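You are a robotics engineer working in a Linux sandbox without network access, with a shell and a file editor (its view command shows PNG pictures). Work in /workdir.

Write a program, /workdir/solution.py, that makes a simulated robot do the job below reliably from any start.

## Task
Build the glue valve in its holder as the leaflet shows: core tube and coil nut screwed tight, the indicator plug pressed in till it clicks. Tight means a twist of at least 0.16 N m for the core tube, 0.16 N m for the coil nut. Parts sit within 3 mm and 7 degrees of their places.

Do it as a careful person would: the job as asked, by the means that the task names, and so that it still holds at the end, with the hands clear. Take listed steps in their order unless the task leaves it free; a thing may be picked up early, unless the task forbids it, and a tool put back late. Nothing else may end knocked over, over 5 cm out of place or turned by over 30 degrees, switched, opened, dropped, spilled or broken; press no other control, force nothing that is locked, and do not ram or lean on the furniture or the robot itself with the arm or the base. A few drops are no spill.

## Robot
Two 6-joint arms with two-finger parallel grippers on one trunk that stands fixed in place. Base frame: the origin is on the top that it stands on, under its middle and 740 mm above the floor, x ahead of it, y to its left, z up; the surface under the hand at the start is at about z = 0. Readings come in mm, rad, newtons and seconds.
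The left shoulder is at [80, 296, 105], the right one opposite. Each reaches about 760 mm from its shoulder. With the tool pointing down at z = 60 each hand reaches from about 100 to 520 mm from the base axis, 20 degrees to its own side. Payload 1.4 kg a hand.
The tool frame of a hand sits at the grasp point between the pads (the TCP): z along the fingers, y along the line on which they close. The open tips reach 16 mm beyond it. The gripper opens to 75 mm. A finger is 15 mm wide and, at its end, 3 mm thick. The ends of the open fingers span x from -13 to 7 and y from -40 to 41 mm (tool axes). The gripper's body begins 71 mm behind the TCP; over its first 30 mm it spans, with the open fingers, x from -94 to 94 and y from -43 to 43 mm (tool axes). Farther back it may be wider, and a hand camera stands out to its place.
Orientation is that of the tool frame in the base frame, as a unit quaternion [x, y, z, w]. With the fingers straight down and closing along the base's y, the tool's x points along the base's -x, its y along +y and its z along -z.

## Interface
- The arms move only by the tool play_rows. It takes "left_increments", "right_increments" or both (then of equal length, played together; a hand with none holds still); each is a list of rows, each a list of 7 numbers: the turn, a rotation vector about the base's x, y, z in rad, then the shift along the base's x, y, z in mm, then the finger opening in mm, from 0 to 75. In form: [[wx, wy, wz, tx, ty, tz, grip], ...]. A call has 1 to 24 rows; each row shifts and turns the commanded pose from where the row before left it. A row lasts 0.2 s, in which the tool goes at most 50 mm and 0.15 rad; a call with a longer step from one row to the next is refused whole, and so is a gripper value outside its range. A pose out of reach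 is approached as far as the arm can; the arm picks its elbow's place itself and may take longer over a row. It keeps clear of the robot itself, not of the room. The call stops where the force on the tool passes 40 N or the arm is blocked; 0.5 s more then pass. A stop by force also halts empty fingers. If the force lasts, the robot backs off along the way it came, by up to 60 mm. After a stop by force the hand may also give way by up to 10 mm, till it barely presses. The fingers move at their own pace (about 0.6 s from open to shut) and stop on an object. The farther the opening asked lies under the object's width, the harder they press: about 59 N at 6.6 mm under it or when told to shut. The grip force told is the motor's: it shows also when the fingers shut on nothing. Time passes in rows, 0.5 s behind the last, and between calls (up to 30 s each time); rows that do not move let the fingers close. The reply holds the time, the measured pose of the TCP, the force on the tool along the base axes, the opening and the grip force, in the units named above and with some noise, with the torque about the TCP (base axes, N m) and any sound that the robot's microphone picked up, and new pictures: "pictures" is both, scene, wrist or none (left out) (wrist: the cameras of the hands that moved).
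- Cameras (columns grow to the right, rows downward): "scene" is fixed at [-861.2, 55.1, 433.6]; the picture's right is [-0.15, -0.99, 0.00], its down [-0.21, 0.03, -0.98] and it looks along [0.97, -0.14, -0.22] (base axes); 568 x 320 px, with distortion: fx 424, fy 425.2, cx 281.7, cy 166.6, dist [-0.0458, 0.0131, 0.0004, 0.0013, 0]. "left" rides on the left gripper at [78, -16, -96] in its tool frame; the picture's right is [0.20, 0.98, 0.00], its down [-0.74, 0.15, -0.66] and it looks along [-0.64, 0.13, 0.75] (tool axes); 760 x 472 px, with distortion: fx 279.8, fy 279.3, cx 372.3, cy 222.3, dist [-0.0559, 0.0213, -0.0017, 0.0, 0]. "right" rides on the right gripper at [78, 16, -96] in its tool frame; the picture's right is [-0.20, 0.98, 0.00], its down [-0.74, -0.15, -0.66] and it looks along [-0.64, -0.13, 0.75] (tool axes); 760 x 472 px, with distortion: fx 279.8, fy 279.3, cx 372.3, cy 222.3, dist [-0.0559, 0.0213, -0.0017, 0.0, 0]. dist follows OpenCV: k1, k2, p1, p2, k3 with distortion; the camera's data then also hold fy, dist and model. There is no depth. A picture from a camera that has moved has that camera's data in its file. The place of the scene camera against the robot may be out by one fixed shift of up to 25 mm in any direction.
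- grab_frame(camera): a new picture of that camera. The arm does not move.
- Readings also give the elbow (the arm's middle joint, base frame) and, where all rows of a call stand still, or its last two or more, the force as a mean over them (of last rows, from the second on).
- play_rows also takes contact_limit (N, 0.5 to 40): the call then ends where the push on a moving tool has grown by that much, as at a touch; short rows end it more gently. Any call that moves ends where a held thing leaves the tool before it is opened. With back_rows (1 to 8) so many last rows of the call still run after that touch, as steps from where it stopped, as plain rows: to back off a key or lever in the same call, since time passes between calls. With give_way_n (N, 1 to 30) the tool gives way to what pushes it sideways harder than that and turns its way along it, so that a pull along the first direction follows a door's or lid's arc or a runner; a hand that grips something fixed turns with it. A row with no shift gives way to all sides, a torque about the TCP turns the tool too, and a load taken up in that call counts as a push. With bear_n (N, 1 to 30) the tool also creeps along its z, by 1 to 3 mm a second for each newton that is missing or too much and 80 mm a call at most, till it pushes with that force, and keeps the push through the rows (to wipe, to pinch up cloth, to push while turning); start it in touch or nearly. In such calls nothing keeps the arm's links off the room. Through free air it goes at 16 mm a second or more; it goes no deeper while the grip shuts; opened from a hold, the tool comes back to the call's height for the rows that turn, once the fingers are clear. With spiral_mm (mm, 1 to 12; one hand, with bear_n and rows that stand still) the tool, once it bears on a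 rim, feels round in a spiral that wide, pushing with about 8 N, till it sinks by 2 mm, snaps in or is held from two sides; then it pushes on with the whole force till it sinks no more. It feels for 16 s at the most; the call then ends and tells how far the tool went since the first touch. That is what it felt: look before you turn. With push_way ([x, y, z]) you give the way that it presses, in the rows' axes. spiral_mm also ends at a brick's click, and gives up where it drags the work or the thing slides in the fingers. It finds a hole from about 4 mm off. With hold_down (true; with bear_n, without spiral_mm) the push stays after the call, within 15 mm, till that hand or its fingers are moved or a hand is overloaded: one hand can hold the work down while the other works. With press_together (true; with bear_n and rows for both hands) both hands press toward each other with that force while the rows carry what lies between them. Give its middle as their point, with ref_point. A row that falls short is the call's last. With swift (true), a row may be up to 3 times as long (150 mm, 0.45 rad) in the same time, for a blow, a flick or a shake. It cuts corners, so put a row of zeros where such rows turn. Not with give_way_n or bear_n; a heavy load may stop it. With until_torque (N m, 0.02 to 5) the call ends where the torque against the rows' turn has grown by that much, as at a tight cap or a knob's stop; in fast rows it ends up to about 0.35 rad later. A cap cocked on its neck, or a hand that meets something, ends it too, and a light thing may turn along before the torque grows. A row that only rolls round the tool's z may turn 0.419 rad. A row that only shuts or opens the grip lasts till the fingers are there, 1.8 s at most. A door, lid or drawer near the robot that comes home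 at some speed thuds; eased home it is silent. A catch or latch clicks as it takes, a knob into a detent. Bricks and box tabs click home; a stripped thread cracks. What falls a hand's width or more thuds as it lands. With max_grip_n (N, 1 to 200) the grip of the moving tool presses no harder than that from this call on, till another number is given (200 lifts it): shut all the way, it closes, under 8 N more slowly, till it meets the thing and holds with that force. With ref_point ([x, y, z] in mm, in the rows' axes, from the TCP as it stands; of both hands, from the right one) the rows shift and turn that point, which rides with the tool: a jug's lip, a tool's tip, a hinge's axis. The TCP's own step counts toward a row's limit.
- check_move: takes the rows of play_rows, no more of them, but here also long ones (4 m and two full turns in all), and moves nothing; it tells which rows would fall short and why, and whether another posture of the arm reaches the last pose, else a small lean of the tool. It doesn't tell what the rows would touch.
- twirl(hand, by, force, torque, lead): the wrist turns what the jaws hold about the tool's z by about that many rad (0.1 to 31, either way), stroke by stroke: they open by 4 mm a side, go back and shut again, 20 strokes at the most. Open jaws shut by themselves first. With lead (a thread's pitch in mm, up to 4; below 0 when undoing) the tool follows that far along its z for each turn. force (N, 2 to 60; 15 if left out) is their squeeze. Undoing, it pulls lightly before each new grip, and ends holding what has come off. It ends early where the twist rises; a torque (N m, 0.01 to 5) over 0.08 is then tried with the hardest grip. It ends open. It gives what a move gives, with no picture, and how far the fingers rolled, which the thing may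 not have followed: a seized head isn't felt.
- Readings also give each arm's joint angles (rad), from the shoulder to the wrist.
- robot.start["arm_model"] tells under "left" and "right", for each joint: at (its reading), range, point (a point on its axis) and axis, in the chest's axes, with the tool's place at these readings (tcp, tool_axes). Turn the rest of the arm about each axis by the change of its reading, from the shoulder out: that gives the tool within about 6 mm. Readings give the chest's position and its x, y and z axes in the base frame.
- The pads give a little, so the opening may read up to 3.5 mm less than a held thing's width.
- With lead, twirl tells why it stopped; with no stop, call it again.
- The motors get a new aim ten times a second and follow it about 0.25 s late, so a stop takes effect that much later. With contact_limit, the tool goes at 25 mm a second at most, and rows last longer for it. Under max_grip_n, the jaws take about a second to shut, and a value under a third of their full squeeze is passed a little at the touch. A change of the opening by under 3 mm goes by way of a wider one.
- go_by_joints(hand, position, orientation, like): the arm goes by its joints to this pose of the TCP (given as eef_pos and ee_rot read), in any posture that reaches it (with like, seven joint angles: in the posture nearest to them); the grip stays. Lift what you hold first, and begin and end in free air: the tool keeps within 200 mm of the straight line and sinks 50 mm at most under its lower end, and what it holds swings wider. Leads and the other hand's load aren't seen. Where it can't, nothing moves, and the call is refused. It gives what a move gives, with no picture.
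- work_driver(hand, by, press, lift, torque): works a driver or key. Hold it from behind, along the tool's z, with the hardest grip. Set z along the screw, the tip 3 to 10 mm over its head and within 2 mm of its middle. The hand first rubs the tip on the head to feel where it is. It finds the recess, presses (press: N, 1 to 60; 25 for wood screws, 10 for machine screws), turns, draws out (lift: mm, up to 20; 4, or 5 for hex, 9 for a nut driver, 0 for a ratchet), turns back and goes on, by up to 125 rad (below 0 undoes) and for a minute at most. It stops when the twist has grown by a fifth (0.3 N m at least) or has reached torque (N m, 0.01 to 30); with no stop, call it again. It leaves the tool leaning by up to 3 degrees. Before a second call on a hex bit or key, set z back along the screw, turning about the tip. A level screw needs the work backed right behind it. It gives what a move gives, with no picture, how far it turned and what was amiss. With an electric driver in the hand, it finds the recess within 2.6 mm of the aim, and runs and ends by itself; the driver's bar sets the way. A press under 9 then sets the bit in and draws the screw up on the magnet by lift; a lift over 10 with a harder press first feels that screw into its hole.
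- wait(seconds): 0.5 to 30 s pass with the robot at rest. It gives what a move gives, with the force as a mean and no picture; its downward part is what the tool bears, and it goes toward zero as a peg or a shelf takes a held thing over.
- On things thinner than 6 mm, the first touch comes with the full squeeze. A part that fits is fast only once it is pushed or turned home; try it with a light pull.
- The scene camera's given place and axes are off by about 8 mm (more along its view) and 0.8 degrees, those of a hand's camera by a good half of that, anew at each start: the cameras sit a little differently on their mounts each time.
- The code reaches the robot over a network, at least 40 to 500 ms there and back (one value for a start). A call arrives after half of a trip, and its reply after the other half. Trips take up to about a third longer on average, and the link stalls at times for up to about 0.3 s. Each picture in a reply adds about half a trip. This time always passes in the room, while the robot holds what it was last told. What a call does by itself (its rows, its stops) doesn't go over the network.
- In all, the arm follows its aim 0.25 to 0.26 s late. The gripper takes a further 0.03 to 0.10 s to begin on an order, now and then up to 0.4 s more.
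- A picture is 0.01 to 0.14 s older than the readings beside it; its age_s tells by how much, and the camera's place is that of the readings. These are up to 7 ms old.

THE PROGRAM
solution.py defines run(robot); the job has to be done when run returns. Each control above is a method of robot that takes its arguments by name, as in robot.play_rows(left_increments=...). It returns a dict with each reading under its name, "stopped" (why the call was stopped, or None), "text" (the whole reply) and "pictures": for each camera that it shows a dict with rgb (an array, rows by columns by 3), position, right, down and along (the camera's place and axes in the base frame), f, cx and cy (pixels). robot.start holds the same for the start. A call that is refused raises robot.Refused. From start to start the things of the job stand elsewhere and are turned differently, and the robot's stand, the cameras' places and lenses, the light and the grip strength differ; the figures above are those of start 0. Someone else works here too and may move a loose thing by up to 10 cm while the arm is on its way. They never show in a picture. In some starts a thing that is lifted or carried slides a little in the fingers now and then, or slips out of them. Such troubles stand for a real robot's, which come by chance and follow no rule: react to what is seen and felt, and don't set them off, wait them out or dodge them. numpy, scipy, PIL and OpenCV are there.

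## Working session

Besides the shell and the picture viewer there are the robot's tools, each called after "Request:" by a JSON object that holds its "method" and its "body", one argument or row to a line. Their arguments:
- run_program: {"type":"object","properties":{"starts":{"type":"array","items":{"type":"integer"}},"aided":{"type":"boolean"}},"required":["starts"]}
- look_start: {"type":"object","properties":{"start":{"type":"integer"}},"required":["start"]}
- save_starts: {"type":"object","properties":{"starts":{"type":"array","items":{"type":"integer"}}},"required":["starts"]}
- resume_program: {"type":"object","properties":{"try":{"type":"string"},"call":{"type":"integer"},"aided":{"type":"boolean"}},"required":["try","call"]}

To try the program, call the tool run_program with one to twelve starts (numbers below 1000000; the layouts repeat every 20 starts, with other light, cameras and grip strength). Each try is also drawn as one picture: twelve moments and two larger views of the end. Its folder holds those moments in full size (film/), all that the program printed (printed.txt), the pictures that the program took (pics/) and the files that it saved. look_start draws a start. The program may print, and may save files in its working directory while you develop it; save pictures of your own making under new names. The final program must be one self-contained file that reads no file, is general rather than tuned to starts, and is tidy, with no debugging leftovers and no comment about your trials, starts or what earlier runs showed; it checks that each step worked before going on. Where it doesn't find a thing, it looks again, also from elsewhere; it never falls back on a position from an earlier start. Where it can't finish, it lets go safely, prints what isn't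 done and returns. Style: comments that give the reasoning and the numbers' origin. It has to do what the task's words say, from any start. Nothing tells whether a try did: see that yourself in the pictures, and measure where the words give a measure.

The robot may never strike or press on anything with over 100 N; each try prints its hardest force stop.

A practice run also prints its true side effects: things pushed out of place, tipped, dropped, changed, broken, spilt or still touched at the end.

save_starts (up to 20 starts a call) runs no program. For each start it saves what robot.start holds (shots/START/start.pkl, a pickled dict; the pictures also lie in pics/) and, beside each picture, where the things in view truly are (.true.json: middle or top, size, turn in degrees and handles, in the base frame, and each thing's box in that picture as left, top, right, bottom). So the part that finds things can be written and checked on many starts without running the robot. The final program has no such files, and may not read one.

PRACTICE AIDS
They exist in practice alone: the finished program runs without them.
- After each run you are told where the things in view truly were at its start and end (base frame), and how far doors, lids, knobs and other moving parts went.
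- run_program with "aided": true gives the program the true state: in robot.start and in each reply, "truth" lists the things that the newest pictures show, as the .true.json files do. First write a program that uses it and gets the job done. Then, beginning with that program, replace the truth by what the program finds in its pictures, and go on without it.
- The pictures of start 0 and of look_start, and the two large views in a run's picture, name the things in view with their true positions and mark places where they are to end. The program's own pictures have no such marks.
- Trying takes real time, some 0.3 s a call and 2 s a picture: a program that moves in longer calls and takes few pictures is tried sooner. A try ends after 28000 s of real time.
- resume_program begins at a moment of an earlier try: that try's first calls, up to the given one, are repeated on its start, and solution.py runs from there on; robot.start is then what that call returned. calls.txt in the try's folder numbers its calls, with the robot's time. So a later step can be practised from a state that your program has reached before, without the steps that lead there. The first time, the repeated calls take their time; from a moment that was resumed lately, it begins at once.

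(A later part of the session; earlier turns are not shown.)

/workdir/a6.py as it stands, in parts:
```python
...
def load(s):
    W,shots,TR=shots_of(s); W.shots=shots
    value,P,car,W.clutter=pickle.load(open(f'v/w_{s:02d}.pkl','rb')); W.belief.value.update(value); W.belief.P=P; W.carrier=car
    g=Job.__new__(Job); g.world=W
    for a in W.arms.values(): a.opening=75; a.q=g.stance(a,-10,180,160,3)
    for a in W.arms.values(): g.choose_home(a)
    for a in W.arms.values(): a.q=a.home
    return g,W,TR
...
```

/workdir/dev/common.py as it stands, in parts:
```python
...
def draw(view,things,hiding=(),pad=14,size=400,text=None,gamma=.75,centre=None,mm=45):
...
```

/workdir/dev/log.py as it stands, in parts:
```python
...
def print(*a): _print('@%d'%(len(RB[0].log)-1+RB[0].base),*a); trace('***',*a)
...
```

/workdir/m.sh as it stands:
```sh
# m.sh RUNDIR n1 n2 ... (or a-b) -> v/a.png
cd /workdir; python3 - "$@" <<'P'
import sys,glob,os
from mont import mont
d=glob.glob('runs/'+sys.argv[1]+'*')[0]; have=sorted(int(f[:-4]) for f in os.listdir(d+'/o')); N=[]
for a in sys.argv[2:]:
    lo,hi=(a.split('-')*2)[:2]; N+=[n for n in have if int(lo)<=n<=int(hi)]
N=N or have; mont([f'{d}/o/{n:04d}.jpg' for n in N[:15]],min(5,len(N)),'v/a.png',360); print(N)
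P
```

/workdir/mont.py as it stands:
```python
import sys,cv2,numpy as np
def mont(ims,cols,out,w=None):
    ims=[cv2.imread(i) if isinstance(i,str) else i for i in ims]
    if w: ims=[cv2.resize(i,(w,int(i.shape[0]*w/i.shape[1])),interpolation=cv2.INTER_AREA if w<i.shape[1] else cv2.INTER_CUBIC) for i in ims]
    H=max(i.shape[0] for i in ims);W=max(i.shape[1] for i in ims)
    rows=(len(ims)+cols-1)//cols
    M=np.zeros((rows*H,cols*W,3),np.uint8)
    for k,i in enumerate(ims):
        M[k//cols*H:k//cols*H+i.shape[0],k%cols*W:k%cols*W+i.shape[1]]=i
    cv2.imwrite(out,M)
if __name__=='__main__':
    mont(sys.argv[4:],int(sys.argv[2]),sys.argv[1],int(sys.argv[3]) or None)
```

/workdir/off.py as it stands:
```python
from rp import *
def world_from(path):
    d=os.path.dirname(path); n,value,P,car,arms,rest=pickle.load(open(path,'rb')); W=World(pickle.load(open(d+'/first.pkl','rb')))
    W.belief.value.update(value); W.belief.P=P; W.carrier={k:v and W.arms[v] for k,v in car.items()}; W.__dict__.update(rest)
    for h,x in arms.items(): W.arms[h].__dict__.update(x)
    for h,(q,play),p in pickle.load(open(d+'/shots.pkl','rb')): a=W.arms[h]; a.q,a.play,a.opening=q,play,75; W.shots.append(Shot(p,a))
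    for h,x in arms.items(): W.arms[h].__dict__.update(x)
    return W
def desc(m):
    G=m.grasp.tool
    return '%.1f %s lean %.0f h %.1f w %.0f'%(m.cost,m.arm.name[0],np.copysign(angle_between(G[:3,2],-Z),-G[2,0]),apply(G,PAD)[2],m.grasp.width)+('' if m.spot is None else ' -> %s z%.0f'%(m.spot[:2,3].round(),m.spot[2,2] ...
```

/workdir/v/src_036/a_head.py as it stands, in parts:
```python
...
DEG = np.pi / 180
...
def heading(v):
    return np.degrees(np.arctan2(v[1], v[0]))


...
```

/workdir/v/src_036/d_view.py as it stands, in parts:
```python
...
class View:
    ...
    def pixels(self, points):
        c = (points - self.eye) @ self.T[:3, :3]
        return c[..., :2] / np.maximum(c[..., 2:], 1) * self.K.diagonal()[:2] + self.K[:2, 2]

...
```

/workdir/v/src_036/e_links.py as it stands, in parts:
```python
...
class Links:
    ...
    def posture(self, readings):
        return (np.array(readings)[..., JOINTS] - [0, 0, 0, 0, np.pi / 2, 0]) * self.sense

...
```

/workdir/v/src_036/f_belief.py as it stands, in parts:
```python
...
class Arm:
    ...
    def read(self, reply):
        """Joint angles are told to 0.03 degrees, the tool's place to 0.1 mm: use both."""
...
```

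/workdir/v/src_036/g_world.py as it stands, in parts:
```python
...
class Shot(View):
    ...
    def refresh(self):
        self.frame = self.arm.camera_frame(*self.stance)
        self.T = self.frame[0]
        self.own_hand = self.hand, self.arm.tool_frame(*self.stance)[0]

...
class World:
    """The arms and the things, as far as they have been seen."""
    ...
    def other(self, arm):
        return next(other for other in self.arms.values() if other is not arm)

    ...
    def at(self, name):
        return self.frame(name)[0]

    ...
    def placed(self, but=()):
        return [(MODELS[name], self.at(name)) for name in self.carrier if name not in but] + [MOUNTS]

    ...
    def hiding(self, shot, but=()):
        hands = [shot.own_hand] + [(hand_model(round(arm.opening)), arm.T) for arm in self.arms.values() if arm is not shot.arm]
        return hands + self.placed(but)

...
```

```bash
cd /workdir; sed -n 1,40p runs/036_start30/trace.txt | cut -c1-200; cat > a7.py <<'E'
from off import *
import sys
run,ck=sys.argv[1:3]; W=world_from(f'runs/{run}/ck_{ck}.pkl'); ims=[]
exec(open('dev/common.py').read().split('def now')[0].split('def draw')[1].join(['def draw','']))
c=np.array([float(x) for x in sys.argv[3].split(',')]); mm=float(sys.argv[4])
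for k,sh in enumerate(W.shots):
    sh.refresh(); uv=sh.pixels(c)
    if (uv>0).all() and (uv<sh.size).all(): ims.append(draw(sh,W.placed(),W.hiding(sh)[:1],centre=c,mm=mm,text=k))
mont(ims[:12],4,'v/a.png'); print({n:(W.at(n)[:3,3].round(),round(heading(W.at(n)[:,0]))) for n in W.carrier})
E
python3 a7.py 036_start30 body 440,235,20 120
```

```text
find holder 12 (np.float64(2.15), np.int64(3), array([371.,  27.,  18.]), np.float64(1.0)) None
find rack 12 (np.float64(2.26), np.int64(3), array([451., 298.,  15.]), np.float64(1.0)) ([444.0, 242.0, 15.0], 0)
find plug 12 (np.float64(0.13), np.int64(2), array([432., 169.,   9.]), np.float64(0.0)) ([416.0, 182.0, 39.0], 0)
find spring 12 (np.float64(0.49), np.int64(3), array([422., 229.,  33.]), np.float64(1.0)) ([435.0, 222.0, 33.0], 0)
find body 12 (np.float64(1.24), np.int64(3), array([180., 140.,  18.]), np.float64(1.0)) ([193.0, 139.0, 18.0], 0)
find coil 12 (np.float64(2.52), np.int64(3), array([ 313., -283.,   18.]), np.float64(1.0)) ([316.0, -286.0, 18.0], 0)
find nut 12 (np.float64(4.01), np.int64(3), array([239., 118.,   8.]), np.float64(1.0)) ([250.0, 114.0, 8.0], 0)
find nozzle 12 (np.float64(1.3), np.int64(3), array([372.,  89.,  14.]), np.float64(0.0)) ([384.0, 81.0, 15.0], 90)
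find tube 12 (np.float64(1.95), np.int64(3), array([304., -93.,  32.]), np.float64(1.0)) ([311.0, -96.0, 33.0], 0)
find needle 12 (np.float64(2.39), np.int64(3), array([250.,  62.,   6.]), np.float64(0.0)) ([260.0, 59.0, 6.0], 90)
find plug 12 (np.float64(0.1), np.int64(1), array([433., 168.,   9.]), np.float64(0.0)) ([416.0, 182.0, 39.0], 0)
50 l lookout holder  |  z 0.0 tilt 0.1
lookout [433. 168.   9.] ('left', array([408.,  67., 167.]))
find plug 13 (np.float64(0.06), np.int64(1), array([433., 169.,   9.]), np.float64(0.0)) ([416.0, 182.0, 39.0], 0)
54 l lookout holder hol=0.59/1.5 |  z 0.0 tilt 0.1
lookout [433. 169.   9.] ('left', array([258., 271., 137.]))
find plug 14 (np.float64(0.09), np.int64(1), array([433., 169.,   9.]), np.float64(0.0)) ([416.0, 182.0, 39.0], 0)
58 l lookout holder  |  z 0.0 tilt 0.1
lookout [451. 298.  10.] ('left', array([380., 296., 187.]))
find plug 15 (np.float64(0.04), np.int64(2), array([432., 168.,   9.]), np.float64(0.0)) ([416.0, 182.0, 39.0], 0)
find nozzle 12 (np.float64(1.59), np.int64(3), array([372.,  90.,  14.]), np.float64(0.0)) ([384.0, 81.0, 15.0], 90)
62 l lookout holder hol=0.62/2.0 |  z 0.0 tilt 0.1
lookout [378.  93.  14.] ('left', array([281.,  -3., 144.]))
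find nozzle 13 (np.float64(2.18), np.int64(3), array([372.,  88.,  14.]), np.float64(0.0)) ([384.0, 81.0, 15.0], 90)
CHECKPOINT body 62
plan body 3.7 left lean 0.0 at [180. 148.  -0.] None
66 l expect body hol=0.63/0.9 bod=0.68/0.8 |  z -0.0 tilt 0.0 | true [193, 139, 18] foot 0 tilt 0 yaw -89
69 l expect body hol=0.61/1.3 bod=0.67/0.6 |  z -0.0 tilt 0.0 | true [193, 139, 18] foot 0 tilt 0 yaw -89
74 l expect body hol=0.56/1.4 bod=0.63/0.8 |  z -0.0 tilt 0.0 | true [193, 139, 18] foot 0 tilt 0 yaw -89
77 l seize body hol=0.58/1.0 bod=0.61/1.2 |  z -0.0 tilt 0.2 | true [193, 139, 18] foot 0 tilt 0 yaw -88
79 l expect body hol=0.64/0.8 bod=0.61/0.8 |  z 28.6 tilt 0.4 | true [194, 138, 46] foot 28 tilt 0 yaw -88
82 l expect body hol=0.67/1.3 bod=0.57/0.7 | xy [ 2.46 -0.16] depth -8.2 sd [0.23 0.39 0.53] z 44.0 tilt 0.2 | true [375, 21, 63] foot 44 tilt 0 yaw -90
88 l hover body hol=0.68/1.3 bod=0.62/0.5 | xy [3.02 2.25] depth -4.9 sd [0.21 0.39 0.45] z 40.7 tilt 7.2 | true [375, 22, 60] foot 38 tilt 7 yaw -90
91 l insert body hol=0.63/2.9 bod=0.58/0.6 | xy [1.03 1.13] depth -0.2 sd [0.2  0.37 0.41] z 36.0 tilt 8.4 | true [374, 24, 56] foot 33 tilt 8 yaw -90
96 r witnesses body hol=0.58/1.1 bod=0.31/1.1 | xy [1.51 2.34] depth -5.0 sd [0.45 0.57 0.61] z 40.8 tilt 9.1 | true [374, 24, 58] foot 36 tilt 9 yaw -90
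99 l hover body hol=0.68/1.4 bod=0.59/0.2 | xy [ 2.5  -2.85] depth -4.6 sd [0.17 0.36 0.43] z 40.4 tilt 7.1 | true [374, 22, 59] foot 38 tilt 7 yaw -90
100 r hover body hol=0.56/0.8 bod=0.42/0.6 | xy [ 2.29 -2.98] depth -4.6 sd [0.21 0.3  0.3 ] z 40.4 tilt 7.1 | true [374, 22, 59] foot 38 tilt 7 yaw -90
103 l hover body hol=0.68/2.2 bod=0.60/0.3 | xy [ 2.52 -0.68] depth -6.1 sd [0.16 0.27 0.33] z 41.9 tilt 6.7 | true [376, 22, 61] foot 40 tilt 6 yaw -90
104 r hover body hol=0.57/0.6 bod=0.44/0.7 | xy [ 2.45 -0.64] depth -6.2 sd [0.19 0.26 0.27] z 42.0 tilt 6.7 | true [376, 22, 61] foot 40 tilt 6 yaw -90
107 l hover body hol=0.69/1.2 bod=0.60/0.2 | xy [ 2.67 -1.68] depth -5.9 sd [0.15 0.24 0.28] z 41.8 tilt 7.0 | true [375, 22, 61] foot 39 tilt 7 yaw -90
{'holder': (array([366.,  36.,   0.]), -89), 'leaflet': (array([615.,  38.,  -0.]), -91), 'rack': (array([450., 293.,  -0.]), 66), 'spring': (array([422., 230.,  24.]), 66), 'body': (array([180., 148.,  -0.]), -88), 'coil': (array([ 324., -275.,   -0.]), -146), 'nut': (array([238., 118.,   0.]), -15), 'tube': (array([304., -92.,   0.]), -15), 'needle': (array([230.,  48.,   6.]), 34), 'plug': (array([429., 147.,   9.]), -33), 'nozzle': (array([362.,  76.,  14.]), 45)}
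```

View /workdir/v/a.png

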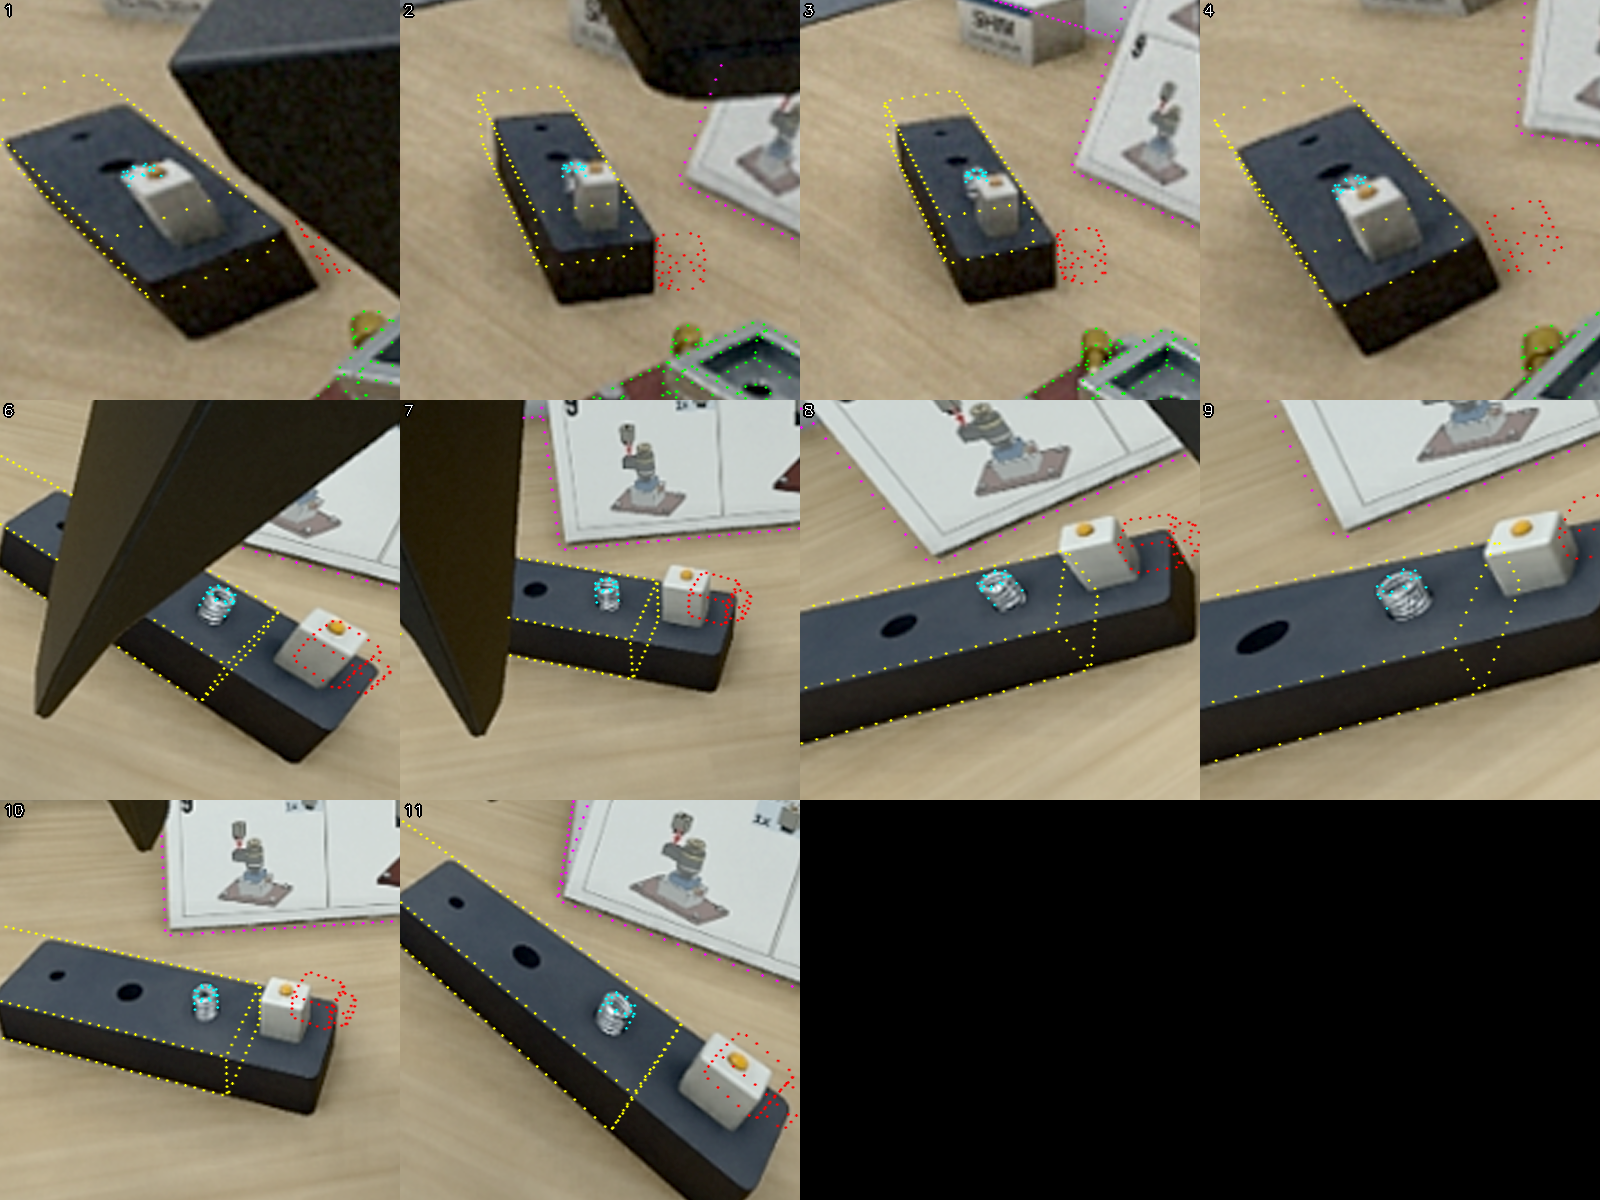

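```bash
cd /workdir; cat > a8.py <<'E'
from off import *
run,ck=sys.argv[1:3]; W=world_from(f'runs/{run}/ck_{ck}.pkl'); ims=[]
PAL=np.array([(90,160,200),(255,0,0),(0,200,255),(230,230,230),(0,0,0),(0,0,255),(120,0,120),(0,255,0)],np.uint8)
for k in map(int,sys.argv[3:]):
    sh=W.shots[k]; sh.refresh(); ims+=[cv2.rotate(sh.rgb[:,:,::-1],cv2.ROTATE_180),cv2.rotate(PAL[sh.paints],cv2.ROTATE_180)]
mont(ims,2,'v/a.png')
E
python3 a8.py 036_start30 body 3 8 10
```

```text
(no output)
```

View /workdir/v/a.png

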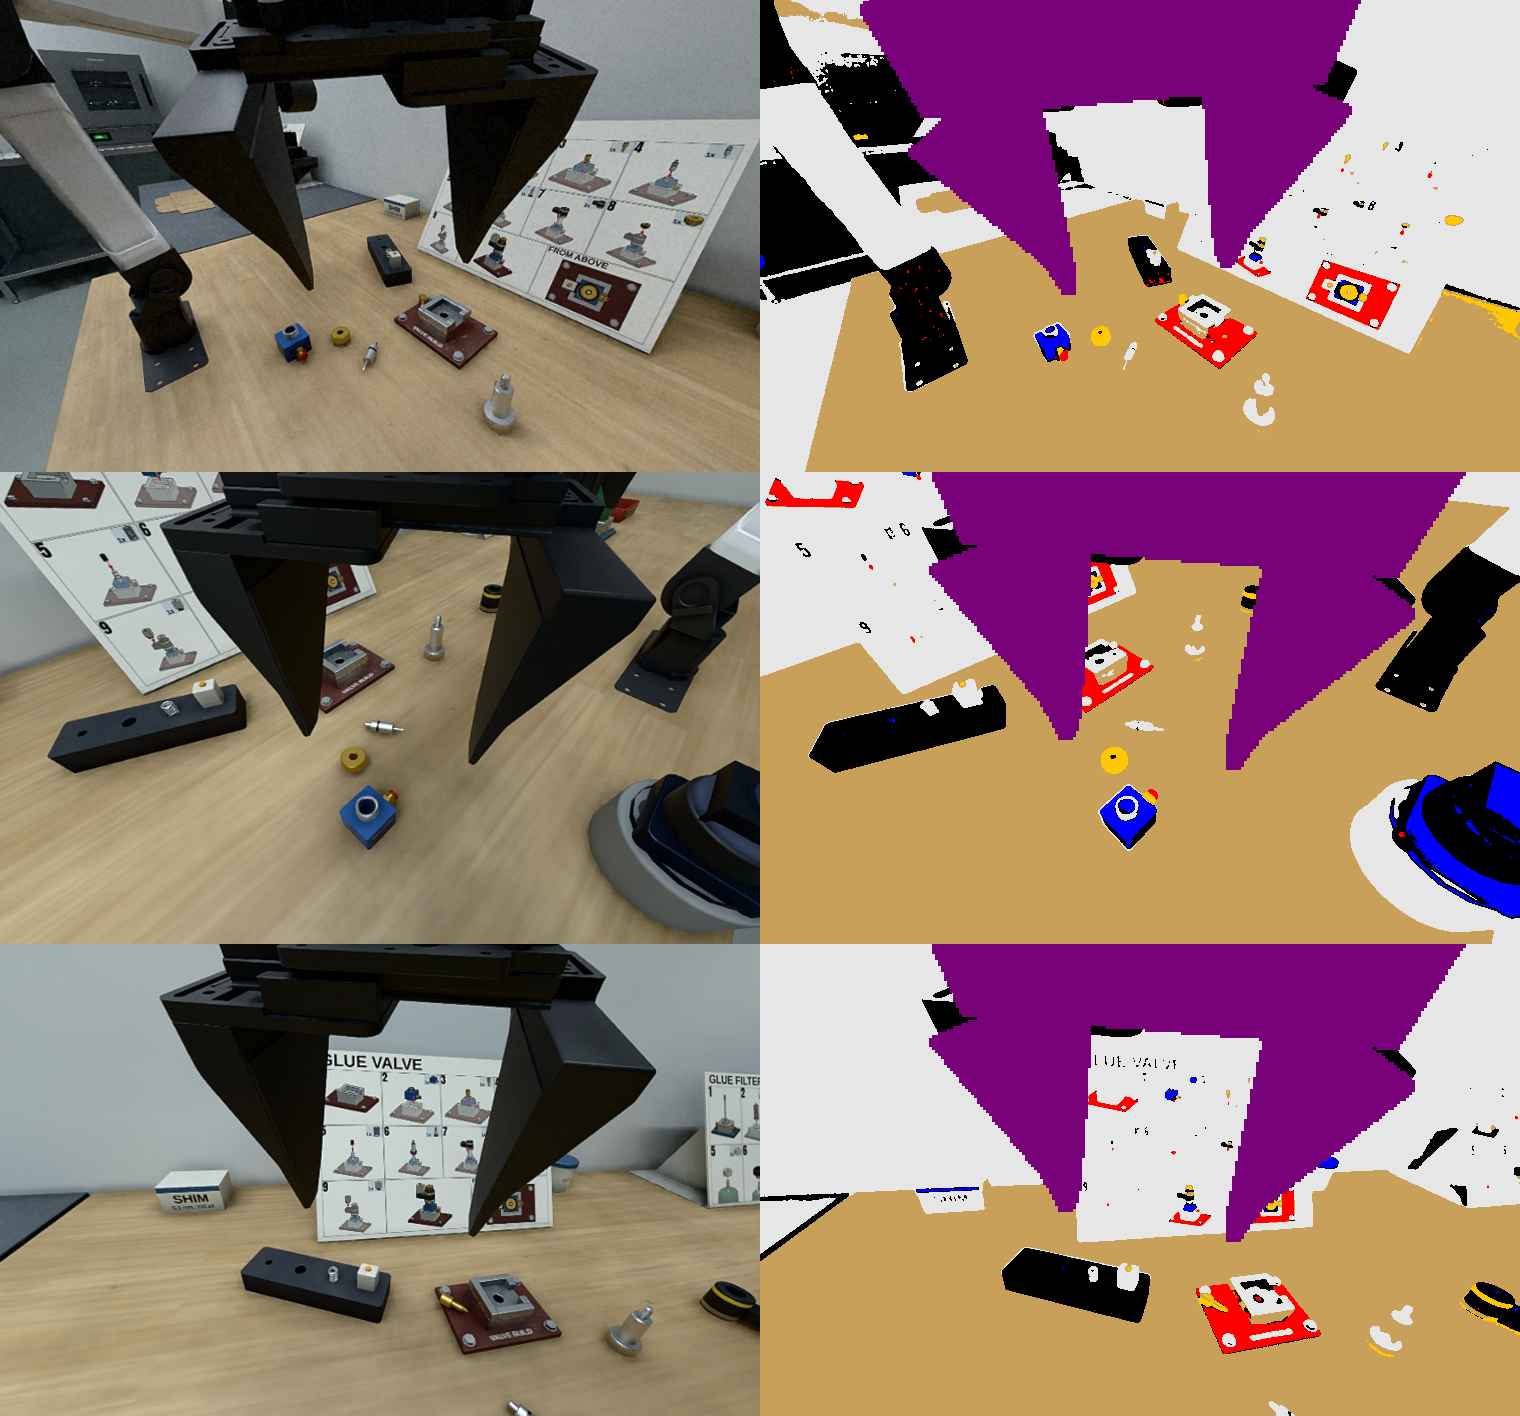

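```bash
cd /workdir; ./m.sh 036_start17 196-241; ls runs/036_start17/film | head -20
```

```text
[196, 199, 203, 205, 217, 221, 225, 229, 233, 237, 241]
00_0s.png
01_24s.png
02_50s.png
03_111s.png
04_141s.png
05_177s.png
06_230s.png
07_291s.png
08_360s.png
09_472s.png
10_584s.png
11_702s.png
```

View /workdir/v/a.png

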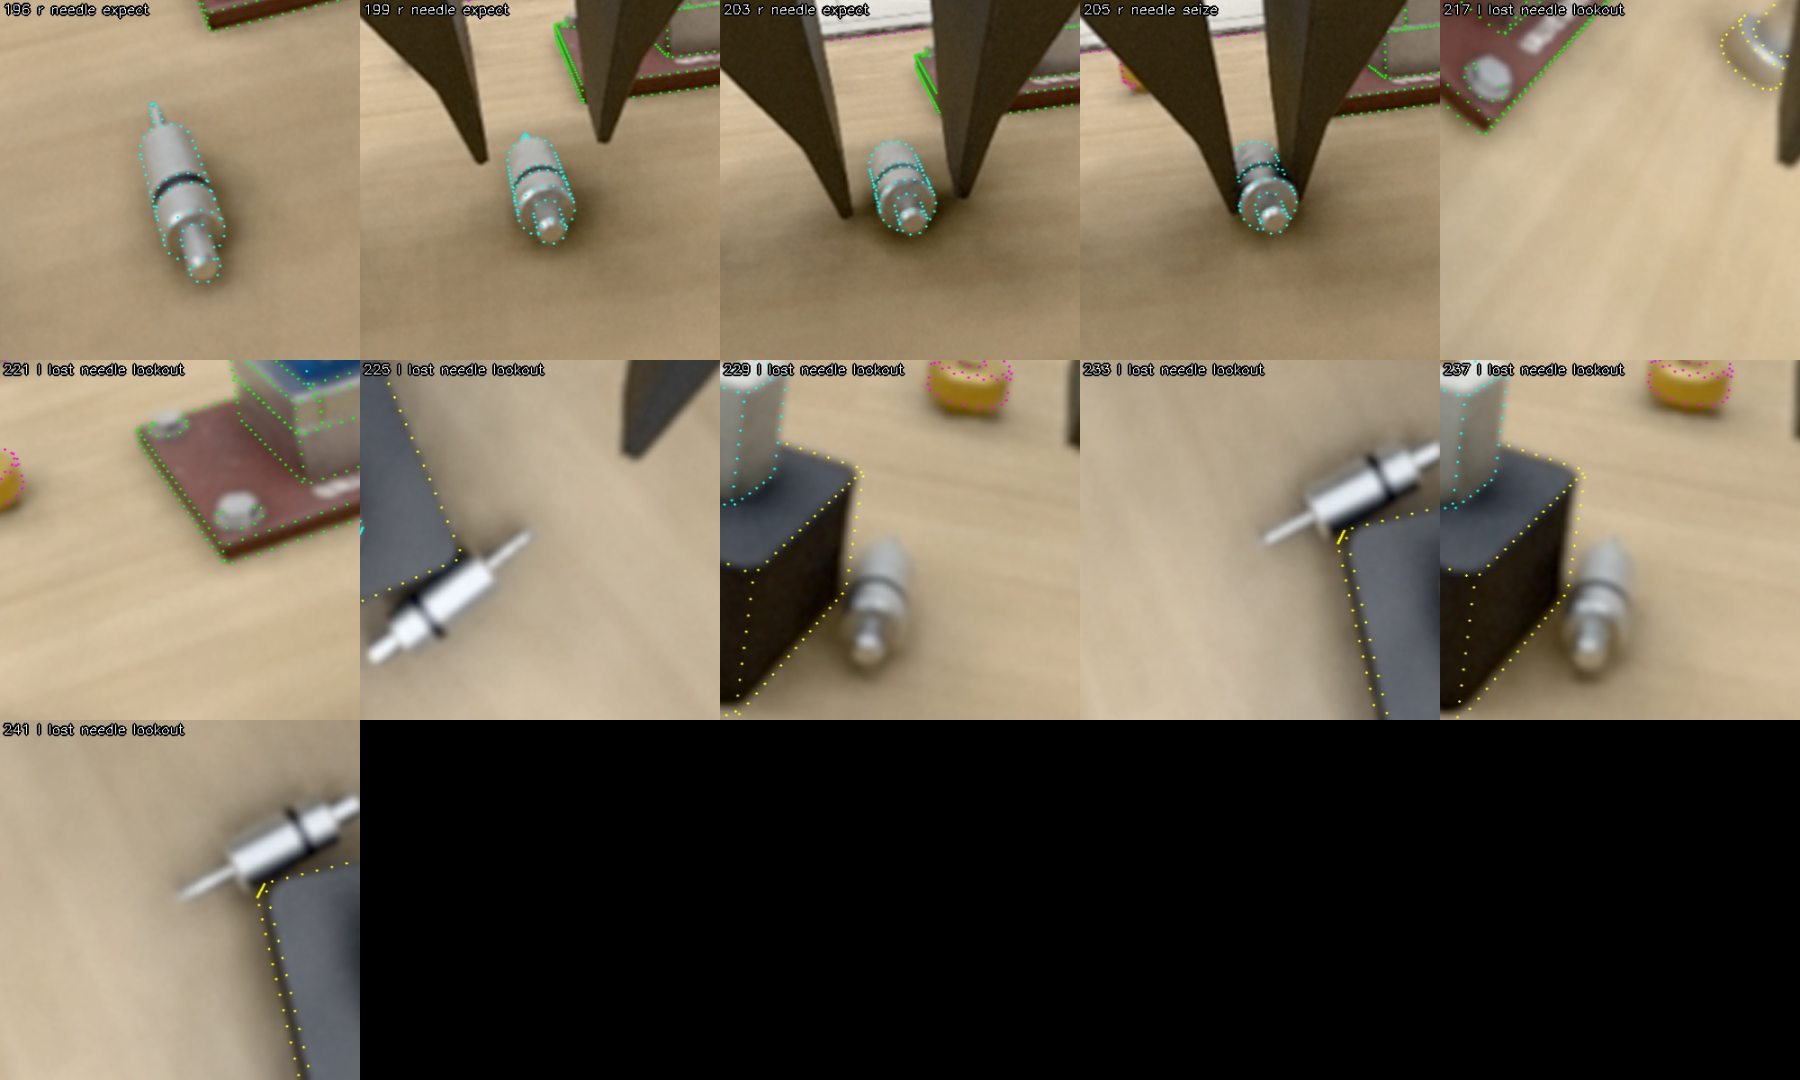

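```bash
cd /workdir; cat > a9.py <<'E'
from off import *
run=sys.argv[1]; L=pickle.load(open(f'runs/{run}/log.pkl','rb')); W=World(pickle.load(open(f'runs/{run}/first.pkl','rb')))
for a in sys.argv[2:]:
    lo,hi=(a.split('-')*2)[:2]
    for n in range(int(lo),int(hi)+1):
        e=L[n]; r=e['rep']; A=e['args']; h=A.get('hand') or ('left' if 'left_increments' in A else 'right'); arm=W.arms[h]; q=arm.links.posture(r[h+'_joint angles'])
        pl=e.get('play'); o=W.other(arm); qo=o.links.posture(r[o.name+'_joint angles'])
        print(n,e['call'][:4],h[0],len(A.get(h+'_increments',[])),pl and pl[-1],'q',(q/DEG).round(),'p',np.round(r[h+'_eef_pos']),'el',np.round(r[h+'_elbow']),'F',np.round(r[h+'_force']),'other',np.round(r[o.name+'_eef_pos']),(r['stopped'] or '')[:90])
    print()
E
python3 a9.py 036_start26 42-52 150-156 646-651; python3 a9.py 036_start32 152-158 222-240; grep -E "lookout \[|plan" runs/036_start32/trace.txt | sed -n 1,30p
```

```text
42 play l 1 picture q [ 10. -10.  87.  80.  -0.  -0.] p [308. 343. 241.] el [ 34. 295. 365.] F [ 1. -0. -0.] other [ 238. -331.  164.] 
43 play l 8 follow q [ 10. -13. 107.  83.   0.   0.] p [236. 330. 164.] el [ 20. 293. 362.] F [ 2. -0.  0.] other [ 238. -331.  164.] 
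44 go_b l 0 None q [ 10. -13. 107.  83.   0.   0.] p [237. 330. 164.] el [ 21. 293. 362.] F [ 1. -1. -0.] other [ 238. -331.  164.] 
45 play l 18 None q [ 23. -14. 106.  83.  -0.   1.] p [227. 374. 170.] el [ 20. 283. 361.] F [-1. -0.  0.] other [ 238. -331.  164.] stopped in row 8 (left hand): the arm was blocked; the commanded pose is now the measured 
46 go_b l 0 None q [ 23. -14. 106.  83.  -0.   1.] p [227. 374. 171.] el [ 20. 283. 361.] F [ 0.  0. -0.] other [ 238. -331.  164.] 
47 play r 13 follow q [-60.  -6. 101.  81.   1.   1.] p [ 166. -490.  163.] el [  57. -294.  368.] F [-0.  2. -0.] other [227. 374. 171.] 
48 go_b r 0 None q [-60.  -6. 101.  81.   1.   1.] p [ 166. -490.  164.] el [  57. -294.  368.] F [-1.  0.  0.] other [227. 374. 171.] 
49 play l 15 None q [ 27. -14. 105.  85.  -0.   1.] p [216. 382. 175.] el [ 19. 279. 361.] F [-0.  0. -0.] other [ 166. -490.  164.] stopped in row 6 (left hand): the arm was blocked; the commanded pose is now the measured 
50 go_b l 0 None q [ 27. -14. 105.  85.  -0.   1.] p [216. 381. 175.] el [ 19. 279. 361.] F [ 0. -0.  1.] other [ 166. -490.  164.] 
51 play l 1 fingers q [ 27. -14. 105.  85.  -0.   1.] p [216. 381. 175.] el [ 19. 279. 361.] F [-0. -1.  0.] other [ 166. -490.  164.] 
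52 play l 20 follow q [-64.   6.  95.  76.   1.  -3.] p [174.  55. 135.] el [ 82. 255. 367.] F [-1.  3. -2.] other [ 166. -490.  164.] 

150 play r 8 follow q [27. 22. 82. 67.  0. -3.] p [ 386. -134.  104.] el [ 167. -244.  349.] F [ 1. -0. -1.] other [306.  27. 172.] 
151 play r 1 picture q [27. 22. 81. 67.  0. -3.] p [ 386. -134.  105.] el [ 167. -245.  349.] F [ 0. -0. -2.] other [306.  27. 172.] 
152 play l 24 None q [ 66. -34. 101.  76.   1.   2.] p [138. 469. 254.] el [  8. 185. 325.] F [ 1. -1. -2.] other [ 386. -134.  106.] 
153 play l 9 None q [ 74. -11. 100.  81.  -1.  -0.] p [114. 504. 185.] el [ 52. 272. 364.] F [-0.  0.  1.] other [ 386. -134.  105.] stopped in row 9 (left hand): the force on the tool passed its limit at 40 N (the readings
154 go_b l 0 None q [ 74. -11. 100.  81.  -1.  -0.] p [114. 504. 185.] el [ 52. 272. 364.] F [ 0.  0. -1.] other [ 386. -134.  105.] 
155 play r 20 follow q [-60.  -5. 103.  79.   2.   0.] p [ 162. -491.  150.] el [  58. -296.  368.] F [ 2. -2.  2.] other [114. 504. 185.] 
156 go_b r 0 None q [-60.  -5. 103.  79.   2.   0.] p [ 162. -491.  150.] el [  58. -297.  368.] F [ 0. -0.  0.] other [114. 504. 185.] 

646 play r 8 follow q [  36.   13.   91.   73.    4. -109.] p [ 384. -134.  126.] el [ 125. -254.  362.] F [ 0.  0. -1.] other [261.  30. 191.] 
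647 play r 1 picture q [  36.   13.   91.   73.    4. -109.] p [ 384. -134.  126.] el [ 125. -254.  362.] F [ 0. -0. -1.] other [261.  30. 191.] 
648 play l 24 None q [ 75. -22. 100.  79.   1.   1.] p [114. 493. 219.] el [ 40. 225. 350.] F [ 0. -1. -2.] other [ 384. -134.  127.] 
649 play l 5 None q [ 75. -10.  99.  82.  -0.   1.] p [114. 504. 185.] el [ 53. 273. 365.] F [0. 0. 1.] other [ 385. -134.  127.] stopped in row 5 (left hand): the arm was blocked; the commanded pose is now the measured 
650 go_b l 0 None q [ 75. -10.  99.  82.  -0.   1.] p [114. 504. 185.] el [ 53. 273. 365.] F [1. 0. 0.] other [ 385. -134.  127.] 
651 play r 24 None q [-26.  -2.  99.  76.   1. -42.] p [ 278. -439.  153.] el [  71. -305.  369.] F [ 2. -0.  1.] other [114. 504. 185.] 

152 play r 1 picture q [ 27.  21.  79.  79. -15.  16.] p [ 327. -104.  137.] el [ 161. -248.  352.] F [-1.  0.  0.] other [109. 490. 164.] 
153 play r 19 follow q [-57.  -6. 100.  81.   1.  -1.] p [ 174. -484.  166.] el [  56. -294.  368.] F [ 2. -1.  1.] other [109. 490. 164.] 
154 go_b r 0 None q [-57.  -6. 100.  81.   1.  -1.] p [ 174. -484.  165.] el [  56. -294.  368.] F [-0.  0.  0.] other [109. 490. 164.] 
155 play l 1 fingers q [ 78.  -6. 101.  85.   3.   2.] p [109. 490. 164.] el [ 59. 293. 368.] F [ 0.  0. -1.] other [ 174. -484.  165.] 
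156 play l 17 None q [ 70.  -9. 106.  85.   5.  -0.] p [135. 464. 159.] el [ 53. 279. 366.] F [ 0. -2. -1.] other [ 175. -483.  165.] stopped in row 7 (left hand): the arm was blocked; the commanded pose is now the measured 
157 go_b l 0 None q [ 70.  -9. 106.  85.   5.  -1.] p [135. 464. 158.] el [ 53. 280. 366.] F [-1.  0.  0.] other [ 175. -483.  165.] 
158 play l 6 follow q [ 78.  -6. 102.  85.   2.   2.] p [106. 489. 163.] el [ 58. 292. 367.] F [ 1. -2. -2.] other [ 175. -483.  165.] 

222 play l 1 let_go q [ 13.  17. 131.  65.  29. -38.] p [219. 228.  27.] el [155. 321. 357.] F [0. 0. 3.] other [ 174. -482.  164.] 
223 play l 1 fingers q [ 13.  17. 131.  65.  29. -38.] p [219. 228.  27.] el [155. 321. 358.] F [0. 0. 0.] other [ 174. -482.  164.] 
224 play l 8 follow q [ 13.  13. 128.  70.  29. -38.] p [222. 229.  51.] el [138. 318. 362.] F [-0.  0. -1.] other [ 174. -482.  164.] 
225 play l 1 picture q [ 13.  13. 128.  70.  29. -38.] p [222. 229.  51.] el [138. 318. 362.] F [-0. -0. -1.] other [ 174. -482.  164.] 
226 play l 23 None q [ 25.  -8. 123.  75.  23. -30.] p [237. 287. 109.] el [ 45. 293. 367.] F [-1.  0.  1.] other [ 174. -482.  164.] stopped in row 11 (left hand): the arm was blocked; the commanded pose is now the measured
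227 go_b l 0 None q [ 25.  -8. 123.  75.  23. -31.] p [238. 287. 109.] el [ 46. 293. 367.] F [ 1.  1. -0.] other [ 174. -482.  164.] 
228 play l 16 None q [ 30. -10. 122.  78.  21. -27.] p [227. 308. 118.] el [ 38. 287. 365.] F [-2.  0.  0.] other [ 174. -482.  164.] stopped in row 6 (left hand): the arm was blocked (forearm on something outside); the comm
229 go_b l 0 None q [ 30. -10. 122.  78.  21. -27.] p [227. 306. 118.] el [ 38. 287. 365.] F [ 0. -2. -0.] other [ 174. -482.  164.] 
230 play l 1 fingers q [ 30. -10. 122.  78.  21. -27.] p [227. 306. 118.] el [ 38. 287. 365.] F [-0. -1. -1.] other [ 174. -482.  164.] 
231 play l 19 follow q [-56. -25. 126.  82. -24. -56.] p [156. 217. 117.] el [ 10. 375. 345.] F [ 2. -0.  1.] other [ 174. -482.  164.] 
232 go_b l 0 None q [-56. -25. 126.  82. -24. -56.] p [156. 217. 117.] el [ 10. 375. 345.] F [ 0. -0.  0.] other [ 174. -482.  164.] 
233 play l 1 picture q [-56. -25. 126.  82. -24. -56.] p [156. 217. 117.] el [ 10. 375. 345.] F [0. 0. 0.] other [ 174. -482.  164.] 
234 play l 24 None q [ 36. -12. 109.  87.  -5. -16.] p [184. 395. 157.] el [ 31. 278. 363.] F [1. 0. 1.] other [ 174. -482.  164.] stopped in row 21 (left hand): the arm was blocked; the commanded pose is now the measured
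235 go_b l 0 None q [ 36. -12. 109.  87.  -5. -16.] p [184. 394. 157.] el [ 30. 278. 363.] F [ 0.  0. -0.] other [ 174. -482.  164.] 
236 play l 12 None q [ 39. -12. 109.  88.  -4. -15.] p [179. 400. 158.] el [ 32. 277. 363.] F [-1.  1.  1.] other [ 174. -482.  164.] stopped in row 5 (left hand): the arm was blocked (forearm on something outside); the comm
237 go_b l 0 None q [ 39. -12. 109.  88.  -5. -15.] p [179. 399. 159.] el [ 32. 277. 363.] F [-0.  0.  0.] other [ 174. -482.  164.] 
238 play l 1 fingers q [ 39. -12. 109.  88.  -5. -15.] p [179. 399. 159.] el [ 32. 277. 363.] F [-0.  1.  0.] other [ 174. -482.  164.] 
239 play l 23 follow q [  8. -15. 122.  80.  28.  66.] p [221. 280. 110.] el [ 12. 293. 360.] F [2. 1. 1.] other [ 174. -482.  164.] 
240 go_b l 0 None q [  8. -15. 122.  80.  28.  66.] p [221. 280. 110.] el [ 11. 293. 360.] F [-0. -0. -0.] other [ 174. -482.  164.] 

lookout [148. 250.   6.] ('right', array([152.,  47., 131.]))
plan body 3.6 right lean -7.0 at [ 245. -178.   -0.] None
plan nozzle 4.0 right lean 0.0 at [212. -20.  -0.] None
lookout [315. -77.  64.] ('right', array([ 382., -194.,  197.]))
lookout [315. -77.  53.] ('right', array([ 264., -127.,  230.]))
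*** plan needle 21.4 left lean -128.0 at [174. 262.   6.] [213. 228.   6.]
lookout [174. 262.  10.] ('right', array([173.,  90., 179.]))
lookout [148. 246.   6.] ('right', array([277., 212., 206.]))
*** plan needle 21.9 left lean -128.0 at [174. 259.   6.] [232. 239.   6.]
plan needle 11.8 right lean -60.0 at [231. 239.   6.] None
lookout [214. 215.   6.] ('left', array([ 47., 168., 173.]))
plan needle 14.2 right lean -60.0 at [231. 239.   6.] None
lookout [215. 214.   6.] ('left', array([170., 382., 173.]))
plan needle 14.8 left lean 68.0 at [231. 239.   6.] None
plan spring 4.8 right lean 8.0 at [247.  76.  24.] None
plan tube 3.9 right lean 8.0 at [189. -69.   0.] None
plan coil 4.8 right lean 8.0 at [ 474. -196.   -0.] None
plan nut 3.6 right lean -15.0 at [ 249. -349.    0.] None
lookout [293. -52.  92.] ('right', array([ 217., -127.,  250.]))
plan plug 4.9 left lean 15.0 at [286.  57.  21.] None
lookout [310. -70.  74.] ('right', array([ 184., -195.,  140.]))
lookout [310. -70.  74.] ('right', array([ 363., -161.,  232.]))
```

```bash
cd /workdir; python3 a8.py 036_start26 body 6 11 >/dev/null; cp v/a.png v/b.png; python3 - <<'E'
from off import *
W=world_from('runs/036_start26/ck_body.pkl'); W2=world_from('runs/036_start32/ck_body.pkl')
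ims=[cv2.rotate(w.shots[k].rgb[:,:,::-1],cv2.ROTATE_180) for w in (W,W2) for k in (6,11,3)]
mont(ims,3,'v/a.png')
print(W.at('leaflet').round(1),W2.at('leaflet').round(1))
E
```

```text
[[  0.7   0.7   0.  536. ]
 [ -0.7   0.7  -0.   58.1]
 [ -0.   -0.    1.   -0.3]
 [  0.    0.    0.    1. ]] [[  0.7   0.7   0.  504.7]
 [ -0.7   0.7  -0.   99.5]
 [ -0.   -0.    1.   -0.2]
 [  0.    0.    0.    1. ]]
```

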